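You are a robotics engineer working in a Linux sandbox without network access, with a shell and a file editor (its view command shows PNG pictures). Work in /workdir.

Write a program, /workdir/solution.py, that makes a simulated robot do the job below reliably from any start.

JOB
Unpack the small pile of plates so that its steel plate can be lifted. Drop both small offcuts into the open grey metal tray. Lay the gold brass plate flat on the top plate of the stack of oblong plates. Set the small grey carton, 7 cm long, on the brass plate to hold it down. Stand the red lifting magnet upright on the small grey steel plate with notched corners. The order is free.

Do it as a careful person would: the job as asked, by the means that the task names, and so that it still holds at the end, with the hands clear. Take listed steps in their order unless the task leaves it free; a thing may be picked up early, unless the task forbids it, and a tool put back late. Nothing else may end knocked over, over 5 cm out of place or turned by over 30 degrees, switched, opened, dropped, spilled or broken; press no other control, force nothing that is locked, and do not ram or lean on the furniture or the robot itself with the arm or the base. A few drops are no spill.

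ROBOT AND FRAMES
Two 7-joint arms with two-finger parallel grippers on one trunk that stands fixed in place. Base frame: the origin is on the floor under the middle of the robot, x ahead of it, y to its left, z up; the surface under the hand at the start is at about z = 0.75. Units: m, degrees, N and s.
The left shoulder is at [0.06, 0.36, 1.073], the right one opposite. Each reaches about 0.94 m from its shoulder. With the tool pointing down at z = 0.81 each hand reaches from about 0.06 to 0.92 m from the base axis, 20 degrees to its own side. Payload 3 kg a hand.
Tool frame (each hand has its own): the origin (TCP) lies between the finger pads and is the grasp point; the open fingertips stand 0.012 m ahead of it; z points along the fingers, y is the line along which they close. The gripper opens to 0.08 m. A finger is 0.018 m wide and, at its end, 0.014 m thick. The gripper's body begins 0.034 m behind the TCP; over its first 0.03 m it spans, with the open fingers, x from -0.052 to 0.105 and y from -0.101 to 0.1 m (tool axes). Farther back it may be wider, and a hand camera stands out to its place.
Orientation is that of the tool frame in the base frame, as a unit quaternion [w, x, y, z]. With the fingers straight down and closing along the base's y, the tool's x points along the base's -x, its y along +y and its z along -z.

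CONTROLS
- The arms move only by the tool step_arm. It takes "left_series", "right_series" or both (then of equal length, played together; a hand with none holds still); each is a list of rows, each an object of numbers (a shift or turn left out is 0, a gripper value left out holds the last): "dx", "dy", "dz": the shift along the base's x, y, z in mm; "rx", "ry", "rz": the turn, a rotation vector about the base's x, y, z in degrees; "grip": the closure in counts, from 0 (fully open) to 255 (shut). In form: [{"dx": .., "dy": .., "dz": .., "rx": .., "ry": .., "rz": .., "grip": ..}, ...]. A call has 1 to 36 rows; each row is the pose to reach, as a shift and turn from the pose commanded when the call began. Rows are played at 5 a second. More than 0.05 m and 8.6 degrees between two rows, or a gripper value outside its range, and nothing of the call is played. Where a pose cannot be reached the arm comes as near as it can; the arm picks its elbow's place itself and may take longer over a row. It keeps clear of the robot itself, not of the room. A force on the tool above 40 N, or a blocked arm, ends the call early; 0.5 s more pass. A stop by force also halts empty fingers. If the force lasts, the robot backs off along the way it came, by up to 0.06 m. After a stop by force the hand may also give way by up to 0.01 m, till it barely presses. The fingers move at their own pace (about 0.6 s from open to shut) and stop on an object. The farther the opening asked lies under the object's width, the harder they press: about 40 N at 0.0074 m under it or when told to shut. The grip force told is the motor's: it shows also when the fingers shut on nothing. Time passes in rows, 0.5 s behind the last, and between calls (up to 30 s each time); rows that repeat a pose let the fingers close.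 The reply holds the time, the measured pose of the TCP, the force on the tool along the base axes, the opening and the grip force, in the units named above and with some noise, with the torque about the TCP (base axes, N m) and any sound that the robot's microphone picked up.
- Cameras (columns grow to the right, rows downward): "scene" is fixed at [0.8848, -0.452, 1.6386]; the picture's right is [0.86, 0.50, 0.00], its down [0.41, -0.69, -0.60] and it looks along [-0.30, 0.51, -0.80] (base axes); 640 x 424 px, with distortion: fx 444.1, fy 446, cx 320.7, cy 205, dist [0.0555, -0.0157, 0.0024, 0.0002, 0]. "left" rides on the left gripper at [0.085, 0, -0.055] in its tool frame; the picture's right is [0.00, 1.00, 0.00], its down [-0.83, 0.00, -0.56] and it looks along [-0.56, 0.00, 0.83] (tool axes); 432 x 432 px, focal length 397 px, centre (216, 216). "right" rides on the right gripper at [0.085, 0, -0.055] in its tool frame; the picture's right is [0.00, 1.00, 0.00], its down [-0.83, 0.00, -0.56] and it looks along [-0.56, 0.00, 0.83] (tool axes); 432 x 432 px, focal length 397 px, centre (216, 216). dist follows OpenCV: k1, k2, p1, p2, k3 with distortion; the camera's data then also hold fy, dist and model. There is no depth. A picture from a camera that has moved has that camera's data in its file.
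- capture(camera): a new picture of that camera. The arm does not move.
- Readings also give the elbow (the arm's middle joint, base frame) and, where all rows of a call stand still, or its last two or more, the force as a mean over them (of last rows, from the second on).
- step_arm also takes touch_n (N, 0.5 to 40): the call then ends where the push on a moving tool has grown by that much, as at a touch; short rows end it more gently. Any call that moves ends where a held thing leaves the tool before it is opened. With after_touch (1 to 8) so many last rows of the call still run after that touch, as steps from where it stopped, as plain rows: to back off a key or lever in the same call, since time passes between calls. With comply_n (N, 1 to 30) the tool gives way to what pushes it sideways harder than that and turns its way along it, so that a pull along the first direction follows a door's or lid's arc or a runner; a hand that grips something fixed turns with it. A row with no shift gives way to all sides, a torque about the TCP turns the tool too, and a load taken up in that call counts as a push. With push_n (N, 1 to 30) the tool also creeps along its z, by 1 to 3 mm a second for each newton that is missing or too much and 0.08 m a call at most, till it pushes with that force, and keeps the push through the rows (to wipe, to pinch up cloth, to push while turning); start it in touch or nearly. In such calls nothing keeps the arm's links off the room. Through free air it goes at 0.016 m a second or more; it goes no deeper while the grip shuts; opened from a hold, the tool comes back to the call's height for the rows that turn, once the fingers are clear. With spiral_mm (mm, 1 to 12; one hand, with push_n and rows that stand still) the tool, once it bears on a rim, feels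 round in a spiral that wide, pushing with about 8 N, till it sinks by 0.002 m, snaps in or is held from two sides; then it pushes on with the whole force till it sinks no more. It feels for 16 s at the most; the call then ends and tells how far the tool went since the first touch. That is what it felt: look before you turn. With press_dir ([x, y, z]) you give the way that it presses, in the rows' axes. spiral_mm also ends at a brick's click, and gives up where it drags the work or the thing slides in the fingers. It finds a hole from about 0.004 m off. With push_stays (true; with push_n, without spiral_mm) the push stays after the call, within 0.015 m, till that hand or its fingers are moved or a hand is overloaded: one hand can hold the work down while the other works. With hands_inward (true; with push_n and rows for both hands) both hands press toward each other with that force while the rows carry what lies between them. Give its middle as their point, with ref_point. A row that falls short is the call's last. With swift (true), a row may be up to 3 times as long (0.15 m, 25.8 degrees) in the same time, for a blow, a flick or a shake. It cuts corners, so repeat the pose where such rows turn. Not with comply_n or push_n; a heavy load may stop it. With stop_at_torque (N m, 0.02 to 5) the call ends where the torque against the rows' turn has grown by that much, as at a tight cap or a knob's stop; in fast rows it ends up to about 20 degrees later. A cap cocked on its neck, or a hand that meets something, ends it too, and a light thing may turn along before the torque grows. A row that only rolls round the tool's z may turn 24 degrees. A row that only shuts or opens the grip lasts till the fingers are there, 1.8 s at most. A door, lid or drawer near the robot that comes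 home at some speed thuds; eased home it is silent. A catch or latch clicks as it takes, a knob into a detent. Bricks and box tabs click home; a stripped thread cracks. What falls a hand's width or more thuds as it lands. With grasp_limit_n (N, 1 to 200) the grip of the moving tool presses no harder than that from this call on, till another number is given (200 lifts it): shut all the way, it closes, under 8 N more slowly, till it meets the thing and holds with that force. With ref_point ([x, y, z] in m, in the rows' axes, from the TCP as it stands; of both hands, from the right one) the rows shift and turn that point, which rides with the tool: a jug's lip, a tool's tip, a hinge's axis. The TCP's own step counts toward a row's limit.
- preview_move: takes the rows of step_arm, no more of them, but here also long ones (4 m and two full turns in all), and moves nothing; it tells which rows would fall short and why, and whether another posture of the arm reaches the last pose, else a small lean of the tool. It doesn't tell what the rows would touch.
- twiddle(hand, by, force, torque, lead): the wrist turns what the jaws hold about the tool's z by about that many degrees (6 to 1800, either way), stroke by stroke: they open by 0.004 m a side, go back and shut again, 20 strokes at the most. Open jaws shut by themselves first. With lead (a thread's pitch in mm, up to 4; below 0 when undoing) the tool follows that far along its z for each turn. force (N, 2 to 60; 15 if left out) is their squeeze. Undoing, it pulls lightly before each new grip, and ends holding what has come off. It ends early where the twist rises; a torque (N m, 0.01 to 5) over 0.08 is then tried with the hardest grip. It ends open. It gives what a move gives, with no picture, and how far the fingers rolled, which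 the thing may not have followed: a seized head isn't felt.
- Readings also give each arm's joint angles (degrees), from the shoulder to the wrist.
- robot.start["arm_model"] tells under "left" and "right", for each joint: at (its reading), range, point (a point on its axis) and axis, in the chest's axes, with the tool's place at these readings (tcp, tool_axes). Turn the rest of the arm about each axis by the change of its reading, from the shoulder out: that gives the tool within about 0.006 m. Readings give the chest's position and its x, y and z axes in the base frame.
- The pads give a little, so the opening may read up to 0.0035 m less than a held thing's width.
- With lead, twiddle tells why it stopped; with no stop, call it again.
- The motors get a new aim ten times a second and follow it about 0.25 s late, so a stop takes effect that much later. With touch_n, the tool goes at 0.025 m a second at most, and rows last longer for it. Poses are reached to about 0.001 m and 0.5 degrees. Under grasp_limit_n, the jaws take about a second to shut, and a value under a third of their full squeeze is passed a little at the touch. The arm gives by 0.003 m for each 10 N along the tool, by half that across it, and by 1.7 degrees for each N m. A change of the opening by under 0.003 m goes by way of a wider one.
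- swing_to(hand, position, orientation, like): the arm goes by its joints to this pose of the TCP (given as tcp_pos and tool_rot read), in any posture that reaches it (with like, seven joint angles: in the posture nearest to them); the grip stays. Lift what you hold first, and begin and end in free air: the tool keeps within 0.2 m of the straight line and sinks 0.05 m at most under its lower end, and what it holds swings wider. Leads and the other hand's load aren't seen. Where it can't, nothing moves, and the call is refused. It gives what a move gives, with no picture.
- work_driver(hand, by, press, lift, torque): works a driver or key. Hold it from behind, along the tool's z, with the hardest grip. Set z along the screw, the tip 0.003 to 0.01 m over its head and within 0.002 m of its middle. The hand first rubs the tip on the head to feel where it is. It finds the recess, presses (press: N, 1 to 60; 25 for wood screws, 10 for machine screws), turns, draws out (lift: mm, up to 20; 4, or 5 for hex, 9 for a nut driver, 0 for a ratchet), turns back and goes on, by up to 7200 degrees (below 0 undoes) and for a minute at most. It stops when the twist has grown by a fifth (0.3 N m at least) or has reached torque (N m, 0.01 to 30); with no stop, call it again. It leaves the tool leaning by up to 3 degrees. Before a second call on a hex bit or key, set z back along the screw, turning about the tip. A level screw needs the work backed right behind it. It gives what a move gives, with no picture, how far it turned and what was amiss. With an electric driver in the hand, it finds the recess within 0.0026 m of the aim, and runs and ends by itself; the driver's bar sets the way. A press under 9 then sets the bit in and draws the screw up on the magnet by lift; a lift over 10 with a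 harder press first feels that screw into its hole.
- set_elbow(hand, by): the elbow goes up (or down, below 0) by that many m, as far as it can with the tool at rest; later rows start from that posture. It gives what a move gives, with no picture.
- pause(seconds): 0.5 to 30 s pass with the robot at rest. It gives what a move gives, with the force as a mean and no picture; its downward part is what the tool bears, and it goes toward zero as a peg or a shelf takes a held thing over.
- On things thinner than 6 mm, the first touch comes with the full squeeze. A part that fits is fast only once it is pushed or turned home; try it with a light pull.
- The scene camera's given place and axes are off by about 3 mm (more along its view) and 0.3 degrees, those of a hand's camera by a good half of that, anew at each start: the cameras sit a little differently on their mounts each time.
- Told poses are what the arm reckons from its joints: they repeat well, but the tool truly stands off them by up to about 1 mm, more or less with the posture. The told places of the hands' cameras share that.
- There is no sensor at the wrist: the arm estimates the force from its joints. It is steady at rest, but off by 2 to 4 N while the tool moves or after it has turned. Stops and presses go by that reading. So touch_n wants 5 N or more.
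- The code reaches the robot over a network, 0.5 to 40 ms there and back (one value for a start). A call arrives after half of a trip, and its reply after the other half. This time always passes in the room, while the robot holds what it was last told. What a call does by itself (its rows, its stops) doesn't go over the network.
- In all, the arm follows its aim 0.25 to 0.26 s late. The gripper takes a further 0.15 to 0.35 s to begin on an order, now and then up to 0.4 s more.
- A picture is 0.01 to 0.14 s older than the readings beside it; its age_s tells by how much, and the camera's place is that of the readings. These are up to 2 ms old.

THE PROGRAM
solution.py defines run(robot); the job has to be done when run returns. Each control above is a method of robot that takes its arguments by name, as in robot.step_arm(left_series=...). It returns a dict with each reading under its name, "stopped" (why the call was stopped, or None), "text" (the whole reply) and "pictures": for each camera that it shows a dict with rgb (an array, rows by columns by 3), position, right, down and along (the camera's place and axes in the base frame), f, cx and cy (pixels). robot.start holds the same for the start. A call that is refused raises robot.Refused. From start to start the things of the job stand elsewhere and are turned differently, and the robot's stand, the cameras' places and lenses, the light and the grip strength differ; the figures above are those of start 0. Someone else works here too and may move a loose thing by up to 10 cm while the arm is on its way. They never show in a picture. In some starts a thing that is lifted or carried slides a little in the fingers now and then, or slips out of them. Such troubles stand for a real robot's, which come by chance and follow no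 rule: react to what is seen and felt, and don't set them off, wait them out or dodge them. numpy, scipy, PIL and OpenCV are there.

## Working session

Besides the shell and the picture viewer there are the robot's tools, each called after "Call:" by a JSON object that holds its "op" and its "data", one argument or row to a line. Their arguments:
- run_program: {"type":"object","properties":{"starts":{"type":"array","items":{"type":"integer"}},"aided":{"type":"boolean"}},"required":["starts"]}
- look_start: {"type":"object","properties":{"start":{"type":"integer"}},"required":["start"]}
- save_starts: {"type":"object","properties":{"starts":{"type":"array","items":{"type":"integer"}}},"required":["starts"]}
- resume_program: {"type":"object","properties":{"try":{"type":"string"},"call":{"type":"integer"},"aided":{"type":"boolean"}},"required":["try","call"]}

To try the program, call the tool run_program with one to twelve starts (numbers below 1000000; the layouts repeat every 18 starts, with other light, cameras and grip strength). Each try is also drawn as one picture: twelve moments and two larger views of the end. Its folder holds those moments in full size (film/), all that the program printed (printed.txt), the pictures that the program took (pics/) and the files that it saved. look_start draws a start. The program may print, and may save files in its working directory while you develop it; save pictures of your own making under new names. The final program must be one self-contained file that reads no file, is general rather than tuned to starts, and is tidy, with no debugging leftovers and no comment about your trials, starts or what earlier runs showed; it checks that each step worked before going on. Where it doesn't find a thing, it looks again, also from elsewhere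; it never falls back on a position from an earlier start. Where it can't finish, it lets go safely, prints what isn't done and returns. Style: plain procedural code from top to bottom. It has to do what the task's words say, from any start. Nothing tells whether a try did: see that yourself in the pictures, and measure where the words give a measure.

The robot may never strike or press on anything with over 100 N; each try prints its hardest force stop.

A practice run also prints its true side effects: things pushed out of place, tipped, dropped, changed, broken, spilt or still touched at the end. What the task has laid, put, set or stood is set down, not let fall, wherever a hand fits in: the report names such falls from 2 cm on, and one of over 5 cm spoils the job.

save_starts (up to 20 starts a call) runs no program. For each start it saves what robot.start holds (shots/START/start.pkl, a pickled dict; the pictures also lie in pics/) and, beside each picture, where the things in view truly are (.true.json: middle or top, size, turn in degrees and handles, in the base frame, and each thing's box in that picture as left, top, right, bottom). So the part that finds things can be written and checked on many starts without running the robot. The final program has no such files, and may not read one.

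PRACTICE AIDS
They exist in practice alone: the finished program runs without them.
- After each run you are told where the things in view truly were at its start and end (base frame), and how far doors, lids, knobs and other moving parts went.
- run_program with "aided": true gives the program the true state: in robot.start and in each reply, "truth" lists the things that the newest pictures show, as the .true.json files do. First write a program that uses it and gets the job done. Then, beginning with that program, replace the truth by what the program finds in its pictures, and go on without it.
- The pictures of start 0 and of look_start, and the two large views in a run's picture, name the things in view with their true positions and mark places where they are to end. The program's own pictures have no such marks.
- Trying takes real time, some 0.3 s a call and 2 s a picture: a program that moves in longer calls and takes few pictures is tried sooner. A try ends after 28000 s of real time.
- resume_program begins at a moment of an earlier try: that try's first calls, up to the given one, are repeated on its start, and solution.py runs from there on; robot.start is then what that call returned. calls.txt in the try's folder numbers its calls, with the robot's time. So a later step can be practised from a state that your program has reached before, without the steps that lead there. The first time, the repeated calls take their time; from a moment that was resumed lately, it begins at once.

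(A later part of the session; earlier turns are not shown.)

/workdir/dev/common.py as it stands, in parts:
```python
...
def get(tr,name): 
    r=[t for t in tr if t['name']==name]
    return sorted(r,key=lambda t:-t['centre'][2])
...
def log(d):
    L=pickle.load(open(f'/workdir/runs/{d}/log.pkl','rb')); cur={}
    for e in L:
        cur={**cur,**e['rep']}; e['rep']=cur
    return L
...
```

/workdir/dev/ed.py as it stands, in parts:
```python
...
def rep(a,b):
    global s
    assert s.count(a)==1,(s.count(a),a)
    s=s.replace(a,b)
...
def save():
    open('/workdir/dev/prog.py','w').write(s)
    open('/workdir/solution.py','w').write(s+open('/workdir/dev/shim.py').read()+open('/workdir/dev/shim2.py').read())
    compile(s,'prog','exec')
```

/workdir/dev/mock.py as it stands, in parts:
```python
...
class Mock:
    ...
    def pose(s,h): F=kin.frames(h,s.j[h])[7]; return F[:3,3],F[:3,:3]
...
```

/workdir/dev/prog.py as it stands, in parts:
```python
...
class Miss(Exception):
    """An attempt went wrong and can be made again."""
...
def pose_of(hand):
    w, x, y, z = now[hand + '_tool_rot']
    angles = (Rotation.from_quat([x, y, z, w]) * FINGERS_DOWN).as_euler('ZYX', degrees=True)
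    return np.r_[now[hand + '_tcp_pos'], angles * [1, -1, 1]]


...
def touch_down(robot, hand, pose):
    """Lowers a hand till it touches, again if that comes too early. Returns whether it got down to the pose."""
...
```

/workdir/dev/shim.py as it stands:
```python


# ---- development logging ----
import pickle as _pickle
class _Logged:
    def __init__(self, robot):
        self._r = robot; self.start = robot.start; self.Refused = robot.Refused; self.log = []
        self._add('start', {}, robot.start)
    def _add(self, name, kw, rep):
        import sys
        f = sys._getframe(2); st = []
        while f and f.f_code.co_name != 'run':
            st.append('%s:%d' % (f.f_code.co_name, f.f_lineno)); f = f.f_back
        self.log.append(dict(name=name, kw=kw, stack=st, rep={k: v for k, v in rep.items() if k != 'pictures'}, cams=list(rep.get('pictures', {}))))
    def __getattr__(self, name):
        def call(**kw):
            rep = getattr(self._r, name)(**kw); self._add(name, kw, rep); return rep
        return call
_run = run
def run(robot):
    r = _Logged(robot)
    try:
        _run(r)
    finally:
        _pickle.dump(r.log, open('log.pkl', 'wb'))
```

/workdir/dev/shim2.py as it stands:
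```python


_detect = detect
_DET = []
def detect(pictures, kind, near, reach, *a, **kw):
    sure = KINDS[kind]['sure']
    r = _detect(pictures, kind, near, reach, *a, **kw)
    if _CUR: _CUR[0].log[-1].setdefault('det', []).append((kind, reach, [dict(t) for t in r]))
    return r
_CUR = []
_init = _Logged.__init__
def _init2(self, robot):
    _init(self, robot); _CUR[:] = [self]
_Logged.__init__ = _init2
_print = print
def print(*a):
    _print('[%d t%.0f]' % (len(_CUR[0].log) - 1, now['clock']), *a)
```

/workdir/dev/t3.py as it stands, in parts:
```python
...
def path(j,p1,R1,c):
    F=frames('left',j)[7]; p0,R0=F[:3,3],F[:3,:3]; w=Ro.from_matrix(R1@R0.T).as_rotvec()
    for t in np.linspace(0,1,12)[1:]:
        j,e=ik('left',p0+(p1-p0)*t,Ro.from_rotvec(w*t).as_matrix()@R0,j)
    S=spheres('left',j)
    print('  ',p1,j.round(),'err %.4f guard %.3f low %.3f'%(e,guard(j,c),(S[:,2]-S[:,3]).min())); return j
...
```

```bash
cd /workdir/dev; sed -n '331,$p' prog.py
```

```text
            raise Miss(stopped)
        if stopped:
            return
        start = part[-1]


def travel(robot, hand, goal, speed=0.22, lowest=TABLE + 0.17):
    """Moves a hand up, across and down to a pose, high enough to clear what is on the way."""
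    start = pose_of(hand)
    up, across = start.copy(), goal.copy()
    for height in np.arange(lowest, TABLE + 0.4, 0.02):
        up[2], across[2] = max(start[2], height), max(goal[2], height)
        if min(clearances(p).min() for p in np.linspace(up, across, 20)) > 0.03:
            break
    for last, pose in ((start, up), (up, across), (across, goal)):
        if not alike(pose, last, 0.003, 1):
            move(robot, hand, pose, speed)


def touch_down(robot, hand, pose):
    """Lowers a hand till it touches, again if that comes too early. Returns whether it got down to the pose."""
    for _ in range(3):
        move(robot, hand, pose - RAISE * 0.01, speed=0.012, touch=6)
        if pose_of(hand)[2] < pose[2] + 0.0025:
            return True
    return False


def rest(robot, hand):
    """Takes an arm out of the way, in a posture from which its shoulder and elbow stay clear of the guard."""
    if apart(pose_of(hand), REST[hand]) > 0.02:
        travel(robot, hand, REST[hand])
    if np.abs(np.subtract(now[hand + '_joint angles'], REST_JOINTS[hand])).max() > 6:
        now.update(robot.swing_to(hand=hand, position=REST[hand][:3].tolist(), orientation=[0, 0, 1, 0], like=REST_JOINTS[hand]))


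def give_way_to(robot, hand):
    rest(robot, 'right' if hand == 'left' else 'left')


def let_go(robot):
    """Sets down what the hands still hold and opens them."""
    for hand in SHOULDER:
        if pinches(hand) or bears_weight(hand):
            pose = pose_of(hand)
            move(robot, hand, pose + RAISE * (TABLE - pose[2]), speed=0.025, touch=6)
        if now[hand + '_finger_force'] > 5:
            set_fingers(robot, hand, min(now[hand + '_finger_gap'] + 0.03, 0.08))


# ---------------------------------------------------------------- finding and grasping

def look_at(robot, point, hand=None, distance=0.42, twist=0):
    """Takes a picture of a point with the given hand's camera if that can reach, else with the nearer one."""
    if hand is None or apart(point, SHOULDER[hand]) > 0.85:
        hand = min(SHOULDER, key=lambda h: apart(point, SHOULDER[h]))
    angles = [bearing(hand, point) + twist, np.interp(apart(point, SHOULDER[hand]), [0.6, 0.82], [-20, 0]), 0]
    sight = CAMERA_AXES[2] - CAMERA_AXES[1] * (0.17 if pinches(hand) else 0)
    for extra in np.arange(0, 0.2, 0.03):
        pose = pose_for(point, angles, CAMERA + (distance + extra) * sight)
        if clearances(pose).min() > 0.035:
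            break
    give_way_to(robot, hand)
    travel(robot, hand, pose)
    if not pinches(hand) and now[hand + '_finger_gap'] < 0.075:
        set_fingers(robot, hand, 0.08)
    return take_picture(robot, hand)


def note(thing, picture):
    things[thing['kind']], expected[thing['kind']] = dict(thing, picture=picture), thing['at']
    return things[thing['kind']]


def find(robot, kind, hand=None, wanted=lambda thing: True, closest=0.34):
    """Looks for a thing where it is expected, then all over the table, then again from other sides."""
    place = expected[kind]
    views = [(place, closest), (place, 0.44)] + [(point, 0.42) for point in sorted(LOOKOUTS, key=lambda p: apart(p, place))]
    for twist in (0, 35):
        for point, distance in views:
            picture = look_at(robot, point, hand, distance, twist)
            for thing in filter(wanted, detect([picture], kind, point, 0.5 * distance)):
                return note(thing, picture)
    raise Stuck('the %s is not to be seen' % kind)


def find_squarely(robot, kind, hand=None):
    """Finds a thing, and looks once more if the camera was not pointed at it."""
    aim = expected[kind]
    thing = find(robot, kind, hand)
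    return thing if apart(aim, thing['at']) < 0.03 else find(robot, kind, hand)


def handiest_grasp(hand, thing, bound_for):
    """The pose at which the hand best takes a thing, and sets it down too if it is bound for a place."""
    model = KINDS[thing['kind']]
    grip = point_on(thing, model['grip'])
    places = [grip] if bound_for is None else [grip, bound_for + model['grip']]
    ahead = np.mean([bearing(hand, place) for place in places])
    turns = wrap(thing['yaw'] + np.arange(0, 360, model['grip_turn']) - ahead, 360)
    leans = (0,) if thing['kind'] == 'magnet' else (0, 10, -10, 20, -20)
    poses = [pose_for(grip, [ahead + turn, lean, 0]) for turn in turns if abs(turn) <= 100 for lean in leans]
    poses = [pose for pose in poses if clearances(pose + RAISE * 0.05).min() > 0.005
             and clearances(pose_for(grip, pose[3:], [0, 0, model['hover']])).min() > 0.01]
    if not poses:
        raise Stuck('the hand has no room at the %s' % thing['kind'])
    return min(poses, key=lambda pose: sum(awkwardness(hand, pose_for(place, pose[3:])) for place in places)
               + 0.006 * sum(alike(pose, other, 0.008, 8) for other in tried))


def close_in(robot, hand, thing, bound_for=None):
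    """Brings the open hand just above a thing and looks again. Returns the thing and the pose that grasps it."""
    kind, model = thing['kind'], KINDS[thing['kind']]
    del things[kind]
    tried.append(handiest_grasp(hand, thing, bound_for))
    things[kind] = thing
    grip, angles = tried[-1][:3], list(tried[-1][3:])
    give_way_to(robot, hand)
    set_fingers(robot, hand, model['opening'])
    travel(robot, hand, pose_for(grip, angles, [0, 0, model['hover']]))
    # A faint match will do where it only confirms the place.
    seen = [t for t in detect([take_picture(robot, hand)], kind, thing['at'], 0.02, slack=0.17)
            if t['score'] > model['sure'] or np.linalg.norm(t['at'] - thing['at']) < 0.008]
    turn = wrap(seen[0]['yaw'] - thing['yaw'], model['grip_turn']) if seen else 0
    if not seen or abs(turn) > 15:
        raise Miss('the %s is no longer as it was seen' % kind)
    angles[0] += turn
    grip = point_on(seen[0], model['grip'])
    move(robot, hand, pose_for(grip, angles, [0, 0, model['hover'] - 0.005]))
    return seen[0], pose_for(grip, angles)


def pinch(robot, hand, kind, narrowest, widest):
    """Shuts the fingers on a thing and checks by their gap that they have it."""
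    set_fingers(robot, hand, 0)
    if not (pinches(hand) and narrowest < now[hand + '_finger_gap'] < widest):
        set_fingers(robot, hand, KINDS[kind]['opening'])
        raise Miss('the fingers did not get the %s' % kind)
    del things[kind]


# ---------------------------------------------------------------- the steps
# Each looks first and returns True if it finds its work done; otherwise it does the next piece of it.

def survey(robot):
    """Looks over the table until the stack, the pile, the magnet and the tray are found."""
    pictures = []
    for twist in (0, 35):
        for point in LOOKOUTS:
            pictures.append(look_at(robot, point, twist=twist))
            if 'stack' not in things and len(pictures) > 2:
                for stack in detect(pictures, 'stack', LOOKOUTS[1], 0.3)[:1]:
                    note(stack, pictures[-1])
            for kind in ('brass', 'tray', 'magnet'):
                if kind not in things:
                    for thing in detect(pictures[-1:], kind, point, 0.22)[:1]:
                        note(thing, pictures[-1])
            missing = [kind for kind in ('stack', 'brass', 'tray', 'magnet') if kind not in things]
            if not missing:
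                expected['offcut'] = things['stack']['at'] + [0, -0.1, 0]
                expected['steel'] = expected['carton'] = np.r_[things['brass']['at'][:2], STEEL_TOP]
                things['steel'] = dict(at=expected['steel'], yaw=things['brass']['yaw'] + 90)
                return True
    raise Stuck('not to be seen: ' + ', '.join(missing))


def offcuts_in(tray, slack=0.0):
    return [t for t in detect([tray['picture']], 'offcut', tray['at'], 0.08, slack) if over('tray', t['at'])]


def drop_offcuts(robot):
    """Takes an offcut to the tray with the left hand."""
    if len(offcuts_in(find_squarely(robot, 'tray', 'left'))) >= 2:
        return True
    try:
        offcut = find(robot, 'offcut', 'left', lambda thing: not over('tray', thing['at']), closest=0.4)
    except Stuck:
        # With none left outside, two faint outlines in the tray are two offcuts that overlap.
        if len(offcuts_in(things['tray'], slack=0.08)) >= 2:
            return True
        raise
    offcut, grasp = close_in(robot, 'left', offcut)
    move(robot, 'left', grasp + RAISE * 0.01, speed=0.025, touch=8)
    touch_down(robot, 'left', grasp)
    pinch(robot, 'left', 'offcut', 0.027, 0.046)

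    tray = find(robot, 'tray', 'left', closest=0.28)
    ends = [point_on(tray, [u, 0, 0.042]) for u in (-0.028, 0.028)]
    for other in offcuts_in(tray)[:1]:
        ends = [max(ends, key=lambda end: apart(end, other['at']))]
    drop = min((pose_for(end, [bearing('left', end) + turn, lean, 0]) for end in ends
                for turn in range(-90, 91, 15) for lean in (0, 15)), key=lambda pose: awkwardness('left', pose))
    travel(robot, 'left', drop + RAISE * 0.025)
    move(robot, 'left', drop, speed=0.025, touch=8)
    set_fingers(robot, 'left', 0.052)
    return False


def lay_brass(robot):
    """Takes the brass plate by its edge from the side, carries it level and tips it onto the stack."""
    brass, stack = find_squarely(robot, 'brass'), things['stack']
    corners = [point_on(brass, [u, v, 0]) for u in (-0.09, 0.09) for v in (-0.06, 0.06)]
    if brass['at'][2] == STACK_TOP and all(over('stack', corner) for corner in corners):
        return True
    if brass['at'][2] != PILE_TOP:
        raise Stuck('the brass plate lies where the fingers cannot get under it')

    yaw = wrap(brass['yaw'], 180)
    out = np.r_[spin(yaw)[:, 1], 0, 0, 0]
    grasp = pose_for(brass['at'], [yaw, 0, -80]) + out * 0.063 + RAISE * 0.001
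    rest(robot, 'right')
    rest(robot, 'left')
    set_fingers(robot, 'left', 0.024)
    travel(robot, 'left', grasp + out * 0.1 + RAISE * 0.08, lowest=grasp[2] + 0.08)
    move(robot, 'left', grasp + out * 0.04)
    move(robot, 'left', grasp, speed=0.025, touch=8)
    if apart(pose_of('left'), grasp) < 0.006:
        set_fingers(robot, 'left', 0)
    if not pinches('left'):
        move(robot, 'left', grasp + out * 0.08)
        raise Miss('the fingers did not get the brass plate')
    move(robot, 'left', pose_for(grasp[:3], [yaw, 0, -93]) + out * 0.016 + RAISE * 0.03, speed=0.05)

    yaw = wrap(stack['yaw'] + 90, 180)
    out = np.r_[spin(yaw)[:, 1], 0, 0, 0]
    expected['brass'] = np.r_[stack['at'][:2], STACK_TOP]
    far_edge = expected['brass'] - out[:3] * 0.06
    move(robot, 'left', pose_for(far_edge, [yaw, 0, -93]) + out * 0.033 + RAISE * 0.13, speed=0.2)
    for tilt, short in ((18, 0.07), (33, 0)):
        pose = pose_for(far_edge, [yaw, 0, tilt - 90], [0, 0, 0.133]) - out * short
        pose[2] += max(0, STACK_TOP + 0.015 - pose[2] - rotation(pose).apply(HAND_POINTS)[:, 2].min())
        move(robot, 'left', pose, speed=0.08)
    move(robot, 'left', pose_for(far_edge, [yaw, 0, 36 - 90], [0, 0, 0.133]) - RAISE * 0.002, speed=0.02, touch=6)

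    # The near edge rides down on the lower finger, which is drawn out last.
    for gap in (0.01, 0.04, 0.08):
        set_fingers(robot, 'left', gap)
    for tilt, slope in ((45, np.radians(14)), (55, np.radians(9))):
        near_edge = far_edge + 0.14 * (out * np.cos(slope) + RAISE * np.sin(slope))[:3]
        pose = pose_for(near_edge, [yaw, 0, tilt - 90], [0, 0.04, 0])
        move(robot, 'left', pose, speed=0.04)
    move(robot, 'left', pose + out * 0.03, speed=0.03)
    move(robot, 'left', pose + out * 0.03 + RAISE * 0.15)
    return False


def set_carton(robot):
    """Sets the carton on the brass plate; out of the left hand's reach, the right one first puts it on the stack's corner."""
    if things['brass']['at'][2] != STACK_TOP:
        raise Stuck('the brass plate is not on the stack')
    carton = find(robot, 'carton')
    if over('brass', carton['at'], 0.04):
        return True
    if carton['at'][2] < STEEL_TOP and apart(carton['at'], SHOULDER['left']) < WRIST_REACH:
        hand, goal = 'left', things['brass']['at']
    else:
        corners = [point_on(things['stack'], [u, v, STACK_TOP - TABLE]) for u in (-0.215, 0.215) for v in (-0.115, 0.115)]
        hand, goal = 'right', min(corners, key=lambda corner: apart(corner, SHOULDER['right']))
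    carton, grasp = close_in(robot, hand, carton, goal)
    move(robot, hand, grasp, speed=0.025, touch=8)
    if pose_of(hand)[2] > grasp[2] + 0.008:
        raise Miss('the fingers met something beside the carton')
    pinch(robot, hand, 'carton', 0.053, 0.066)
    place = grasp + np.r_[goal - carton['at'], 0, 0, 0]
    travel(robot, hand, place + RAISE * 0.025, speed=0.2, lowest=max(grasp[2], place[2]) + 0.04)
    touch_down(robot, hand, place)
    set_fingers(robot, hand, 0.08)
    move(robot, hand, place + RAISE * 0.07, speed=0.1)
    things['carton'], expected['carton'] = dict(carton, at=goal), goal
    return False


def hook_pose(magnet, yaw, tilt):
    """The pose of the fingers under the handle while the magnet is tipped that far onto its toe."""
    bar = TOE + Rotation.from_euler('x', tilt, degrees=True).apply(GRIP_BAR - TOE)
    return pose_for(point_on(magnet, bar), [yaw, 0, 0], [0, 0, -0.0185])


def stand_magnet(robot):
    """Carries the magnet to the steel plate, hanging from the right hand's fingers shut under its handle."""
    if things['brass']['at'][2] == PILE_TOP:
        raise Stuck('the brass plate is still on the pile')
    magnet = find(robot, 'magnet', 'right')
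    if magnet['at'][2] == STEEL_TOP and over('steel', magnet['at'], 0.05):
        return True
    steel = find(robot, 'steel', 'right')
    if any(over('steel', carton['at']) for carton in detect([steel['picture']], 'carton', steel['at'], 0.1)):
        raise Stuck('the carton is still on the steel plate')
    magnet, grasp = close_in(robot, 'right', magnet)
    move(robot, 'right', grasp, speed=0.025, touch=8)
    if pose_of('right')[2] > grasp[2] + 0.003:
        raise Miss('the fingers met something beside the handle')
    set_fingers(robot, 'right', 0)
    for tilt in (HANG / 2, HANG):
        move(robot, 'right', hook_pose(magnet, grasp[3], tilt) + RAISE * 0.002, speed=0.05)
    move(robot, 'right', hook_pose(magnet, grasp[3], HANG) + RAISE * 0.02, speed=0.05)
    if not bears_weight('right'):
        raise Miss('the fingers did not get the magnet')
    del things['magnet']

    yaw = wrap(steel['yaw'], 90)
    placed = dict(magnet, at=steel['at'], yaw=magnet['yaw'] + yaw - grasp[3])
    above = hook_pose(placed, yaw, HANG) + RAISE * 0.035
    travel(robot, 'right', above, speed=0.08, lowest=above[2])
    move(robot, 'right', above - RAISE * 0.037, speed=0.025, touch=20)
    for tilt in (HANG / 2, 0):
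        move(robot, 'right', hook_pose(placed, yaw, tilt) - RAISE * 0.002, speed=0.04)
    set_fingers(robot, 'right', KINDS['magnet']['opening'])
    move(robot, 'right', hook_pose(placed, yaw, 0) + RAISE * 0.06, speed=0.1)
    things['magnet'], expected['magnet'] = placed, placed['at']
    return False


def accomplish(robot, step):
    """Repeats a step until it finds its work done. Returns None, or what stands in the way."""
    trouble = 'it did not come right'
    for _ in range(10):
        try:
            let_go(robot)
            joints = now['left_joint angles']
            if abs(joints[0] - joints[2]) > 28:
                rest(robot, 'left')
            if step(robot):
                return None
        except (Miss, robot.Refused) as error:
            trouble = str(error)
            print('Trying again:', trouble)
        except Stuck as error:
            return str(error)
    return trouble


def stand_back(robot):
    for hand in SHOULDER:
        rest(robot, hand)
    return True


def run(robot):
    now.update(robot.start)
    things.clear()
    expected.clear()
    tried.clear()
    job = {'offcuts into the tray': drop_offcuts, 'brass plate onto the stack': lay_brass,
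           'carton onto the brass plate': set_carton, 'magnet onto the steel plate': stand_magnet}
    troubles = dict.fromkeys(job, accomplish(robot, survey))
    if not any(troubles.values()):
        # The second round checks that everything still holds, and mends what does not.
        for _ in range(2):
            troubles = {name: accomplish(robot, step) for name, step in job.items()}
    troubles['hands clear'] = accomplish(robot, stand_back)
    for name, trouble in troubles.items():
        print('Not done: %s (%s)' % (name, trouble) if trouble else 'Done: %s' % name)
```

```bash
cd /workdir/dev; cat tl.py; cat ed.py; python3 tl.py 012_start23 42 54 offcut; ls /workdir; ls /workdir/runs 2>/dev/null | tail -30
```

```text
"""timeline: tl.py run a b [name]"""
from common import *
import sys
raw=pickle.load(open(f'/workdir/runs/{sys.argv[1]}/log.pkl','rb')); L=log(sys.argv[1])
def P(r,h):
    p,R=tpose(r,h); a=Ro.from_matrix(R@np.diag([-1,1,-1])).as_euler('ZYX',degrees=True)*[1,-1,1]
    return '%s %.3f %.3f %.3f | %d %d %d'%(h[0],*p,*np.round(a))
for i in range(int(sys.argv[2]),min(len(L),int(sys.argv[3])+1)):
    e=L[i]; r=e['rep']; kw=e['kw']; h=kw.get('camera') or kw.get('hand') or ('left' if 'left_series' in kw else 'right')
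    st='/'.join(s.split(':')[0][:9] for s in e['stack'][:3])
    if e['name']=='capture':
        print(i,'CAP',h,*['%s:%s'%(k,['%.3f %.3f %.3f y%.0f s%.2f'%(*t['at'],t['yaw'],t['score']) for t in ts]) for k,_,ts in e.get('det',[])],*(['T%s y%s tilt%s'%(t['centre'],t['yaw'],t['tilt']) for t in things(r) if sys.argv[4] in t['name']] if len(sys.argv)>4 else []))
    else: print(i,'%.0f'%r['clock'],st,P(r,h),'F',*r[h+'_ft_force'],'g%.1f'%(1000*r[h+'_finger_gap']),'J',*np.round(r[h+'_joint angles'][:4]).astype(int),(r['stopped'] or '')[28:70])
s=open('/workdir/dev/prog.py').read()
def rep(a,b):
    global s
    assert s.count(a)==1,(s.count(a),a)
    s=s.replace(a,b)
def between(a,b,new):
    global s
    i=s.index(a); j=s.index(b,i); s=s[:i]+new+s[j:]
def save():
    open('/workdir/dev/prog.py','w').write(s)
    open('/workdir/solution.py','w').write(s+open('/workdir/dev/shim.py').read()+open('/workdir/dev/shim2.py').read())
    compile(s,'prog','exec')
42 71 set_finge/close_in/drop_offc l 0.611 0.239 1.120 | -12 -18 0 F -0.2 -1.5 -0.2 g60.0 J 4 13 9 92 
43 73 move/travel/close_in l 0.512 0.416 0.920 | -30 0 0 F -2.0 0.5 0.2 g60.0 J -6 -1 -1 145 
44 74 move/travel/close_in l 0.513 0.416 0.817 | -30 0 0 F -1.7 -0.1 -1.3 g60.0 J -6 15 -1 145 
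45 CAP left offcut:['0.515 0.412 0.750 y150 s0.74'] T[0.514, 0.412, 0.751] y149.0 tilt0 T[0.574, 0.337, 0.778] y-113.0 tilt0
46 75 move/close_in/drop_offc l 0.515 0.411 0.811 | -30 0 0 F -1.3 0.1 -1.2 g60.0 J -6 16 -1 145 
47 77 move/drop_offc/accomplis l 0.515 0.411 0.772 | -30 0 0 F 0.3 -0.1 0.7 g60.0 J -6 23 -1 143 
48 79 move/touch_dow/drop_offc l 0.515 0.411 0.763 | -30 0 0 F 0.2 -0.7 -0.5 g60.0 J -6 24 -1 143 : the force on the tool passed its limit a
49 80 set_finge/pinch/pinch l 0.516 0.411 0.763 | -30 0 0 F -0.1 -0.9 -0.8 g32.8 J -6 24 -1 143 
50 82 move/travel/pinch l 0.515 0.411 0.920 | -30 0 0 F -0.2 0.0 0.6 g32.8 J -6 -1 -1 145 
51 84 move/travel/pinch l 0.469 0.009 0.920 | -40 0 0 F -1.1 -1.2 0.1 g32.8 J 20 12 21 129 
52 85 move/travel/pinch l 0.469 0.010 0.825 | -40 0 0 F -0.5 0.4 -0.4 g32.8 J 22 24 17 129 
53 87 set_finge/pinch/drop_offc l 0.469 0.011 0.825 | -40 0 0 F -0.1 0.3 -0.6 g80.0 J 22 24 17 129 
54 88 move/travel/look_at l 0.469 0.011 0.920 | -40 0 0 F -1.2 -0.4 0.2 g80.0 J 19 11 21 129 
dev
pics
runs
shots
solution.py
start0
008_start24
008_start25
008_start26
008_start28
008_start29
008_start30
008_start32
009_start23
009_start27
009_start31
009_start34
009_start35
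009_start36
009_start37
009_start40
009_start46
009_start51
010_start23
010_start27
010_start31
010_start36
010_start40
011_start23
011_start24
011_start27
011_start51
012_start23
012_start24
012_start27
012_start51
```

```bash
cd /workdir/dev; cat common.py; python3 - <<'E'
from common import *
L=log('012_start23')
e=L[48]; print(e['kw'].keys(), len(e['kw']['left_series']), e['kw']['left_series'][-1]); print(e['rep']['stopped']); print(e['rep'].get('text','')[:1200])
# all touch_down stops
import glob,os,collections
c=collections.Counter()
for d in sorted(glob.glob('/workdir/runs/0*_start*')):
    n=os.path.basename(d)
    if n<'008': continue
    try: L=log(n)
    except Exception as ex: print(n,ex); continue
    for i,e in enumerate(L):
        if any('touch_down' in s for s in e['stack'][:3]):
            c[(e['stack'][2].split(':')[0],(e['rep']['stopped'] or '')[:90])]+=1
for k,v in c.items(): print(v,k)
E
```

```text
import json,pickle,numpy as np,cv2
def load(s): return pickle.load(open(f'/workdir/shots/{s}/start.pkl','rb'))
def truth(s): return json.load(open(f'/workdir/shots/{s}/pics/000_scene.true.json'))['things']
def get(tr,name): 
    r=[t for t in tr if t['name']==name]
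    return sorted(r,key=lambda t:-t['centre'][2])
def project(c,P):
    P=np.asarray(P,float); d=P-np.asarray(c['position'])
    z=d@np.asarray(c['along']); x=d@np.asarray(c['right'])/z; y=d@np.asarray(c['down'])/z
    k1,k2,p1,p2,k3=c.get('dist',np.zeros(5))
    r=x*x+y*y; g=1+r*(k1+r*(k2+r*k3))
    u=x*g+2*p1*x*y+p2*(r+2*x*x); v=y*g+p1*(r+2*y*y)+2*p2*x*y
    return np.stack([c['cx']+c['f']*u,c['cy']+c.get('fy',c['f'])*v],-1)
def ray(c,uv):
    K=np.array([[c['f'],0,c['cx']],[0,c.get('fy',c['f']),c['cy']],[0,0,1]])
    x,y=cv2.undistortPoints(np.array([[uv]],float),K,np.asarray(c.get('dist',np.zeros(5)),float))[0,0]
    d=np.asarray(c['along'])+x*np.asarray(c['right'])+y*np.asarray(c['down'])
    return np.asarray(c['position'],float),d/np.linalg.norm(d)
def tri(rays):
    A=sum(np.eye(3)-np.outer(d,d) for p,d in rays); b=sum((np.eye(3)-np.outer(d,d))@p for p,d in rays)
    X=np.linalg.solve(A,b); return X,[round(float(np.linalg.norm(np.cross(X-p,d))),4) for p,d in rays]
def onplane(c,uv,z):
    p,d=ray(c,uv); return p+d*(z-p[2])/d[2]
import glob,os
def pic(path):
    c=json.load(open(path.replace('.png','.json'))); c={k:(np.array(v) if isinstance(v,list) else v) for k,v in c.items()}
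    c['rgb']=cv2.imread(path)[:,:,::-1].copy(); return c
def montage(ims,out,cols=4,w=320,labels=None):
    T=[]
    for k,i in enumerate(ims):
        t=np.zeros((w,w,3),np.uint8); s=w/max(i.shape[:2]); r=cv2.resize(i,None,fx=s,fy=s,interpolation=cv2.INTER_AREA if s<1 else cv2.INTER_CUBIC)[:w,:w]
        t[:r.shape[0],:r.shape[1]]=r
        if labels: cv2.putText(t,str(labels[k]),(3,14),0,.45,(0,0,0),3); cv2.putText(t,str(labels[k]),(3,14),0,.45,(255,255,0),1)
        T.append(t)
    while len(T)%cols: T.append(np.zeros((w,w,3),np.uint8))
    cv2.imwrite(out,np.vstack([np.hstack(T[i:i+cols]) for i in range(0,len(T),cols)])[:,:,::-1])
from scipy.spatial.transform import Rotation as Ro
def log(d):
    L=pickle.load(open(f'/workdir/runs/{d}/log.pkl','rb')); cur={}
    for e in L:
        cur={**cur,**e['rep']}; e['rep']=cur
    return L
def things(rep):
    t=rep.get('truth') or []
    return t['things'] if isinstance(t,dict) else t
def tpose(rep,h):
    w,x,y,z=rep[h+'_tool_rot']; return np.array(rep[h+'_tcp_pos']),Ro.from_quat([x,y,z,w]).as_matrix()
def shots(d):
    """[(call, camera, picture path, log entry)] of a logged run"""
    L=log(d); fs=sorted((f for f in glob.glob(f'/workdir/runs/{d}/pics/*.png') if not os.path.basename(f).startswith('000_')),key=lambda f:int(os.path.basename(f).split('_')[0]))
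    caps=[(i,e) for i,e in enumerate(L) if e['name']=='capture']
    assert len(caps)==len(fs),(len(caps),len(fs))
    return [(i,e['kw']['camera'],f,e) for (i,e),f in zip(caps,fs)]
dict_keys(['left_series', 'touch_n']) 9 {'dx': -0.19864579676664995, 'dy': 0.18614889304913174, 'dz': -20.199999999999996, 'rx': -0.2511143101804115, 'ry': -0.051386758278301296, 'rz': 0.26894959556817655}
stopped in row 6 (left hand): the force on the tool passed its limit at 40 N (the readings are from after the stop); the commanded pose is now the measured one
clock: 78.8
left_tcp_pos: [0.5155, 0.4115, 0.7632]
left_tool_rot: [-0.002, 0.261, 0.965, 0.001]
left_ft_force: [0.2, -0.7, -0.5]
left_moment: [0.03, -0.14, -0.22]
left_finger_gap: 0.06
left_finger_force: 0.0
left_joint angles: [-5.7, 24.4, -0.6, 142.9, 0.2, 12.7, -36.8]
left_elbow: [0.265, 0.3811, 1.3269]
right_tcp_pos: [0.4497, -0.5497, 1.1202]
right_tool_rot: [-0.001, 0.002, 1.0, -0.002]
right_ft_force: [0.9, 0.7, 0.0]
right_moment: [-0.13, 0.26, -0.01]
right_finger_gap: 0.08
right_finger_force: 0.0
right_joint angles: [-11.6, -22.5, -12.8, 134.2, -5.5, 67.9, -21.2]
right_elbow: [0.011, -0.3689, 1.396]
left joints allow a turn about the tool's z of: [220.0, -200.0]
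chest position: [0.0, -0.0001, 1.073]
chest axes: [[1.0, 0.0, 0.0], [0.0, 1.0, 0.0], [0.0, 0.0, 1.0]]
stops so far: 1, the hardest at 40 N
stopped in row 6 (left hand): the force on the tool passed its limit at 40 N (the readings are from after the stop); the commanded pose is now the measured one
20 ('drop_offcuts', 'stopped in row 6 (left hand): the force on the tool changed by as much as was asked; the c')
4 ('set_carton', 'stopped in row 14 (right hand): the force on the tool changed by as much as was asked; the')
3 ('set_carton', 'stopped in row 14 (left hand): the force on the tool changed by as much as was asked; the ')
4 ('set_carton', 'stopped in row 13 (left hand): the force on the tool changed by as much as was asked; the ')
6 ('drop_offcuts', 'stopped in row 8 (left hand): the force on the tool changed by as much as was asked; the c')
3 ('set_carton', 'stopped in row 13 (right hand): the force on the tool changed by as much as was asked; the')
14 ('drop_offcuts', 'stopped in row 7 (left hand): the force on the tool changed by as much as was asked; the c')
5 ('set_carton', 'stopped in row 12 (left hand): the force on the tool changed by as much as was asked; the ')
13 ('drop_offcuts', 'stopped in row 3 (left hand): the force on the tool changed by as much as was asked; the c')
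1 ('drop_offcuts', 'stopped in row 4 (left hand): the force on the tool changed by as much as was asked; the c')
1 ('set_carton', 'stopped in row 15 (right hand): the force on the tool changed by as much as was asked; the')
2 ('set_carton', 'stopped in row 12 (right hand): the force on the tool changed by as much as was asked; the')
1 ('drop_offcuts', 'stopped in row 6 (left hand): the force on the tool passed its limit at 40 N (the readings')
1 ('drop_offcuts', 'stopped in row 2 (left hand): the force on the tool changed by as much as was asked; the c')
```

```bash
cd /workdir/dev; python3 - <<'E'
from ed import *
rep("speed=0.012, touch=6)\n        if pose_of(hand)[2] < pose[2] + 0.0025:","speed=0.009, touch=6)\n        if pose_of(hand)[2] < pose[2] + 0.0033:")
rep("""    touch_down(robot, 'left', grasp)
    pinch""","""    if not touch_down(robot, 'left', grasp):
        raise Miss('the fingers met something beside the offcut')
    pinch""")
save()
E
cat mock.py | head -60; timeout 500 python3 mock.py 0 | tail -15; cat exp2.py
```

```text
"""Kinematic mock: min-norm IK, truth-based detection; reports guard and thing clearances."""
from common import *
import kin, sys, importlib
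import prog as P
class Mock:
    class Refused(Exception): pass
    def __init__(s,n,seed=None):
        d=load(n); t=truth(n); s.rng=np.random.default_rng(seed); s.noisy=seed is not None
        s.j={h:np.array(d[h+'_joint angles'],float) for h in ('left','right')}; s.gap={h:.08 for h in s.j}; s.force={h:0 for h in s.j}; s.held={h:None for h in s.j}
        mk=lambda k,o,z:dict(kind=k,at=np.r_[o['centre'][:2],z],yaw=o['yaw'],score=1)
        b=get(t,'brass cover plate')[0]
        s.w=[mk('brass',b,P.PILE_TOP),dict(mk('steel',b,P.STEEL_TOP),yaw=90),dict(mk('carton',b,P.STEEL_TOP),yaw=90),mk('stack',get(t,'oblong aluminium plate')[0],P.TABLE),mk('tray',get(t,'scrap tray')[0],P.TABLE),mk('magnet',get(t,'lifting magnet')[0],P.TABLE)]+[mk('offcut',o,P.STACK_TOP) for o in get(t,'aluminium offcut')]
        s.pile=b['centre']; s.t=0; s.calls=0; s.pics=0; s.worst={}; s.start=s.read()
    def pose(s,h): F=kin.frames(h,s.j[h])[7]; return F[:3,3],F[:3,:3]
    def read(s,stop=None):
        r={'stopped':stop,'clock':s.t}
        for h in s.j:
            p,R=s.pose(h); x,y,z,w=Ro.from_matrix(R).as_quat()
            r.update({h+'_tcp_pos':list(p),h+'_tool_rot':[w,x,y,z],h+'_finger_gap':s.gap[h],h+'_finger_force':s.force[h],h+'_joint angles':list(s.j[h]),h+'_ft_force':[0,0,-9 if s.held[h] and s.held[h]['kind']=='magnet' else 0]})
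        return r
    def low(s,k,v):
        if k not in s.worst or v<s.worst[k][0]:
            f=sys._getframe(2); st=[]
            while f.f_code.co_name!='accomplish': st.append(f.f_code.co_name[:6]); f=f.f_back
            h=sys._getframe(1).f_locals['h']; p,R=s.pose(h); s.worst[k]=(round(float(v),3),'/'.join(st[-2:]),str(p.round(2)),str(Ro.from_matrix(R@np.diag([-1,1,-1])).as_euler('ZYX',degrees=True).round()),str(s.j[h].round()))
    def level(s,p):
        for k,z in (('stack',P.STACK_TOP),('tray',P.TRAY_FLOOR),('steel',P.STEEL_TOP)):
            o=[w for w in s.w if w['kind']==k][0]
            if all(np.abs(((p-o['at'])@P.spin(o['yaw']))[:2])<np.array(P.KINDS[k]['bulk'][:2])/2): return z
        return P.TABLE
    def release(s,h,slip=False):
        o=s.held[h]; p,R=s.pose(h); p=p.copy(); s.held[h]=None
        if o['kind']=='brass': p[1]-=.04
        o['yaw']+=np.degrees(np.arctan2(-R[1,0],-R[0,0]))-s.y0
        if o['kind']=='magnet': p-=P.spin(o['yaw'])[:,1]*.0295
        if slip: p[:2]+=s.rng.normal(0,.02,2); o['yaw']+=s.rng.uniform(-90,90)
        o['at']=np.r_[p[:2],s.level(p)]
    def step_arm(s,touch_n=None,**kw):
        (k,rows),=kw.items(); h=k[:-7]; p0,R0=s.pose(h); s.calls+=1; s.t+=.5+.2*len(rows); assert 1<=len(rows)<=36
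        last=np.zeros(6)
        for r in rows:
            if 'grip' in r:
                g=.08*(1-r['grip']/255); s.t+=.5
                if g==0 and not s.held[h]:
                    s.gap[h]=0; s.force[h]=30; s.y0=np.degrees(np.arctan2(-R0[1,0],-R0[0,0]))
                    for o in s.w:
                        gp=P.KINDS[o['kind']].get('grip',(0,.063,0) if o['kind']=='brass' else None)
                        if gp is not None and np.linalg.norm(P.point_on(o,gp)-p0)<.015: s.held[h]=o; s.gap[h]=dict(offcut=.039,brass=.001,carton=.06,magnet=0)[o['kind']]
                elif g>0:
                    s.gap[h]=g; s.force[h]=0
                    if s.held[h]: s.release(h)
                continue
            v=np.array([r[k] for k in ('dx','dy','dz','rx','ry','rz')]); assert np.linalg.norm((v-last)[:3])<50 and np.linalg.norm((v-last)[3:])<8.6,v-last; last=v
            s.j[h],e=kin.ik(h,p0+v[:3]/1000,Ro.from_rotvec(v[3:],degrees=True).as_matrix()@R0,s.j[h],it=6)
            s.low('ik',-e); s.low('limit',min((s.j[h]-kin.LO).min(),(kin.HI-s.j[h]).min())); s.low('j4',s.j[h][3])
            if h=='left': s.low('guard',kin.guard(s.j[h],s.pile)); s.low('-j1',-s.j[h][0]); s.low('j1',s.j[h][0])
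            o='left' if h=='right' else 'right'; A,B=kin.spheres(h,s.j[h]),kin.spheres(o,s.j[o]); s.low('arms',(np.linalg.norm(A[:,None,:3]-B[None,:,:3],axis=2)-A[:,None,3]-B[None,:,3]).min())
            top=1.022 if s.w[5]['at'][2]>.8 else .932
            if h=='left': s.low('pile',kin.boxdist(A,(s.pile[0]-.1,s.pile[1]-.1,.75),(s.pile[0]+.1,s.pile[1]+.1,top)))
            if s.noisy and s.held[h] and s.held[h]['kind'] in('offcut','carton') and s.rng.random()<.02:
time 223.68888888888878 calls 129.72222222222223 pics 30.444444444444443
ik -0.0 rest/stand_ [ 0.45 -0.55  1.12] [ 0. -0. -0.] [-19. -22.  -6. 134.  -3.  68. -24.] (17, None)
limit 1.282 move/stand_ [ 0.37 -0.38  0.86] [28. -0.  0.] [ -9. -14.   8. 173.   5.  21. -35.] (12, None)
limit 3.179 move/stand_ [ 0.36 -0.26  0.86] [ 0. -0.  0.] [ -1. -12.  24. 171.  14.  21.   9.] (14, None)
limit 3.878 travel/drop_o [0.35 0.23 0.85] [-25.  -0.  -0.] [  9.  -9.  18. 170.   9.  18.  -6.] (7, None)
j4 45.617 move/lay_br [ 0.78 -0.14  0.93] [  0.  -0. -80.] [ 19.  71.  13.  46.  80.  59. -24.] (6, None)
arms 0.135 find/drop_o [ 0.4  -0.2   0.95] [-59.  18.  -0.] [ 40.  40.  26.  80. -15.  82.   8.] (15, None)
guard 0.028 move/lay_br [ 0.78 -0.12  0.96] [  0.   0. -93.] [ 13.  70.  21.  50.  86.  64. -32.] (8, None)
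-j1 -47.627 move/drop_o [ 0.59 -0.23  0.79] [12. -0. -0.] [48. 70.  0. 48. -0. 62. 60.] (10, None)
-j1 -41.205 move/drop_o [ 0.38 -0.2   0.79] [-61.  -0.   0.] [ 41.  42.  20. 104. -22.  38.  14.] (15, None)
-j1 -41.175 move/drop_o [ 0.41 -0.11  0.79] [-53.  -0.   0.] [ 41.  33.  11. 118. -12.  30.   8.] (2, None)
j1 -30.347 travel/rest [0.55 0.5  1.12] [-0.  0. -0.] [-30.  -9.  14. 121.   2.  68. -18.] (1, None)
pile -0.026 move/drop_o [ 0.57 -0.04  0.79] [-23.  -0.  -0.] [ 30.  40.   9. 104. -10.  36.  21.] (4, None)
pile -0.003 move/drop_o [ 0.59 -0.23  0.79] [12. -0. -0.] [48. 70.  0. 48. -0. 62. 60.] (10, None)
pile 0.046 move/lay_br [ 0.73 -0.04  0.93] [  0.  -0. -80.] [ 12.  50.   9.  82.  89.  65. -41.] (1, None)


_pinch = pinch; _N = {'offcut': 0, 'carton': 0}
def pinch(robot, hand, kind, a, b):
    """practice: let go at awkward places"""
    _pinch(robot, hand, kind, a, b); _N[kind] += 1; n = _N[kind]; p = pose_of(hand)
    st, tr = things['stack'], things['tray']; k = int(round(tr['at'][0] * 1000)) % 3
    if kind == 'carton' and n == 1:
        q = p + [-0.065, 0.155, 0.04, 0, 0, 0]
        move(robot, hand, p + RAISE * .04); move(robot, hand, q)
    elif kind == 'offcut' and n == 1:
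        q = np.r_[st['at'][0] - .165 - .034, st['at'][1] - .02, .81, -30, 0, 0]; travel(robot, hand, q)
    elif kind == 'offcut' and n == 2:
        c = min((point_on(tr, o) for o in ([.112, 0, 0], [-.112, 0, 0], [0, .087, 0], [0, -.087, 0])), key=lambda c: apart(c, st['at']))
        q = np.r_[c[:2], .825, -40, 0, 0]; travel(robot, hand, q)
    else:
        return
    set_fingers(robot, hand, .08)
    raise Miss('let go on purpose')
```

```bash
cd /workdir; cp dev/prog.py solution.py; grep -n "truth\|open(\|pickle\|imwrite" solution.py
```

```text
(no output)
```

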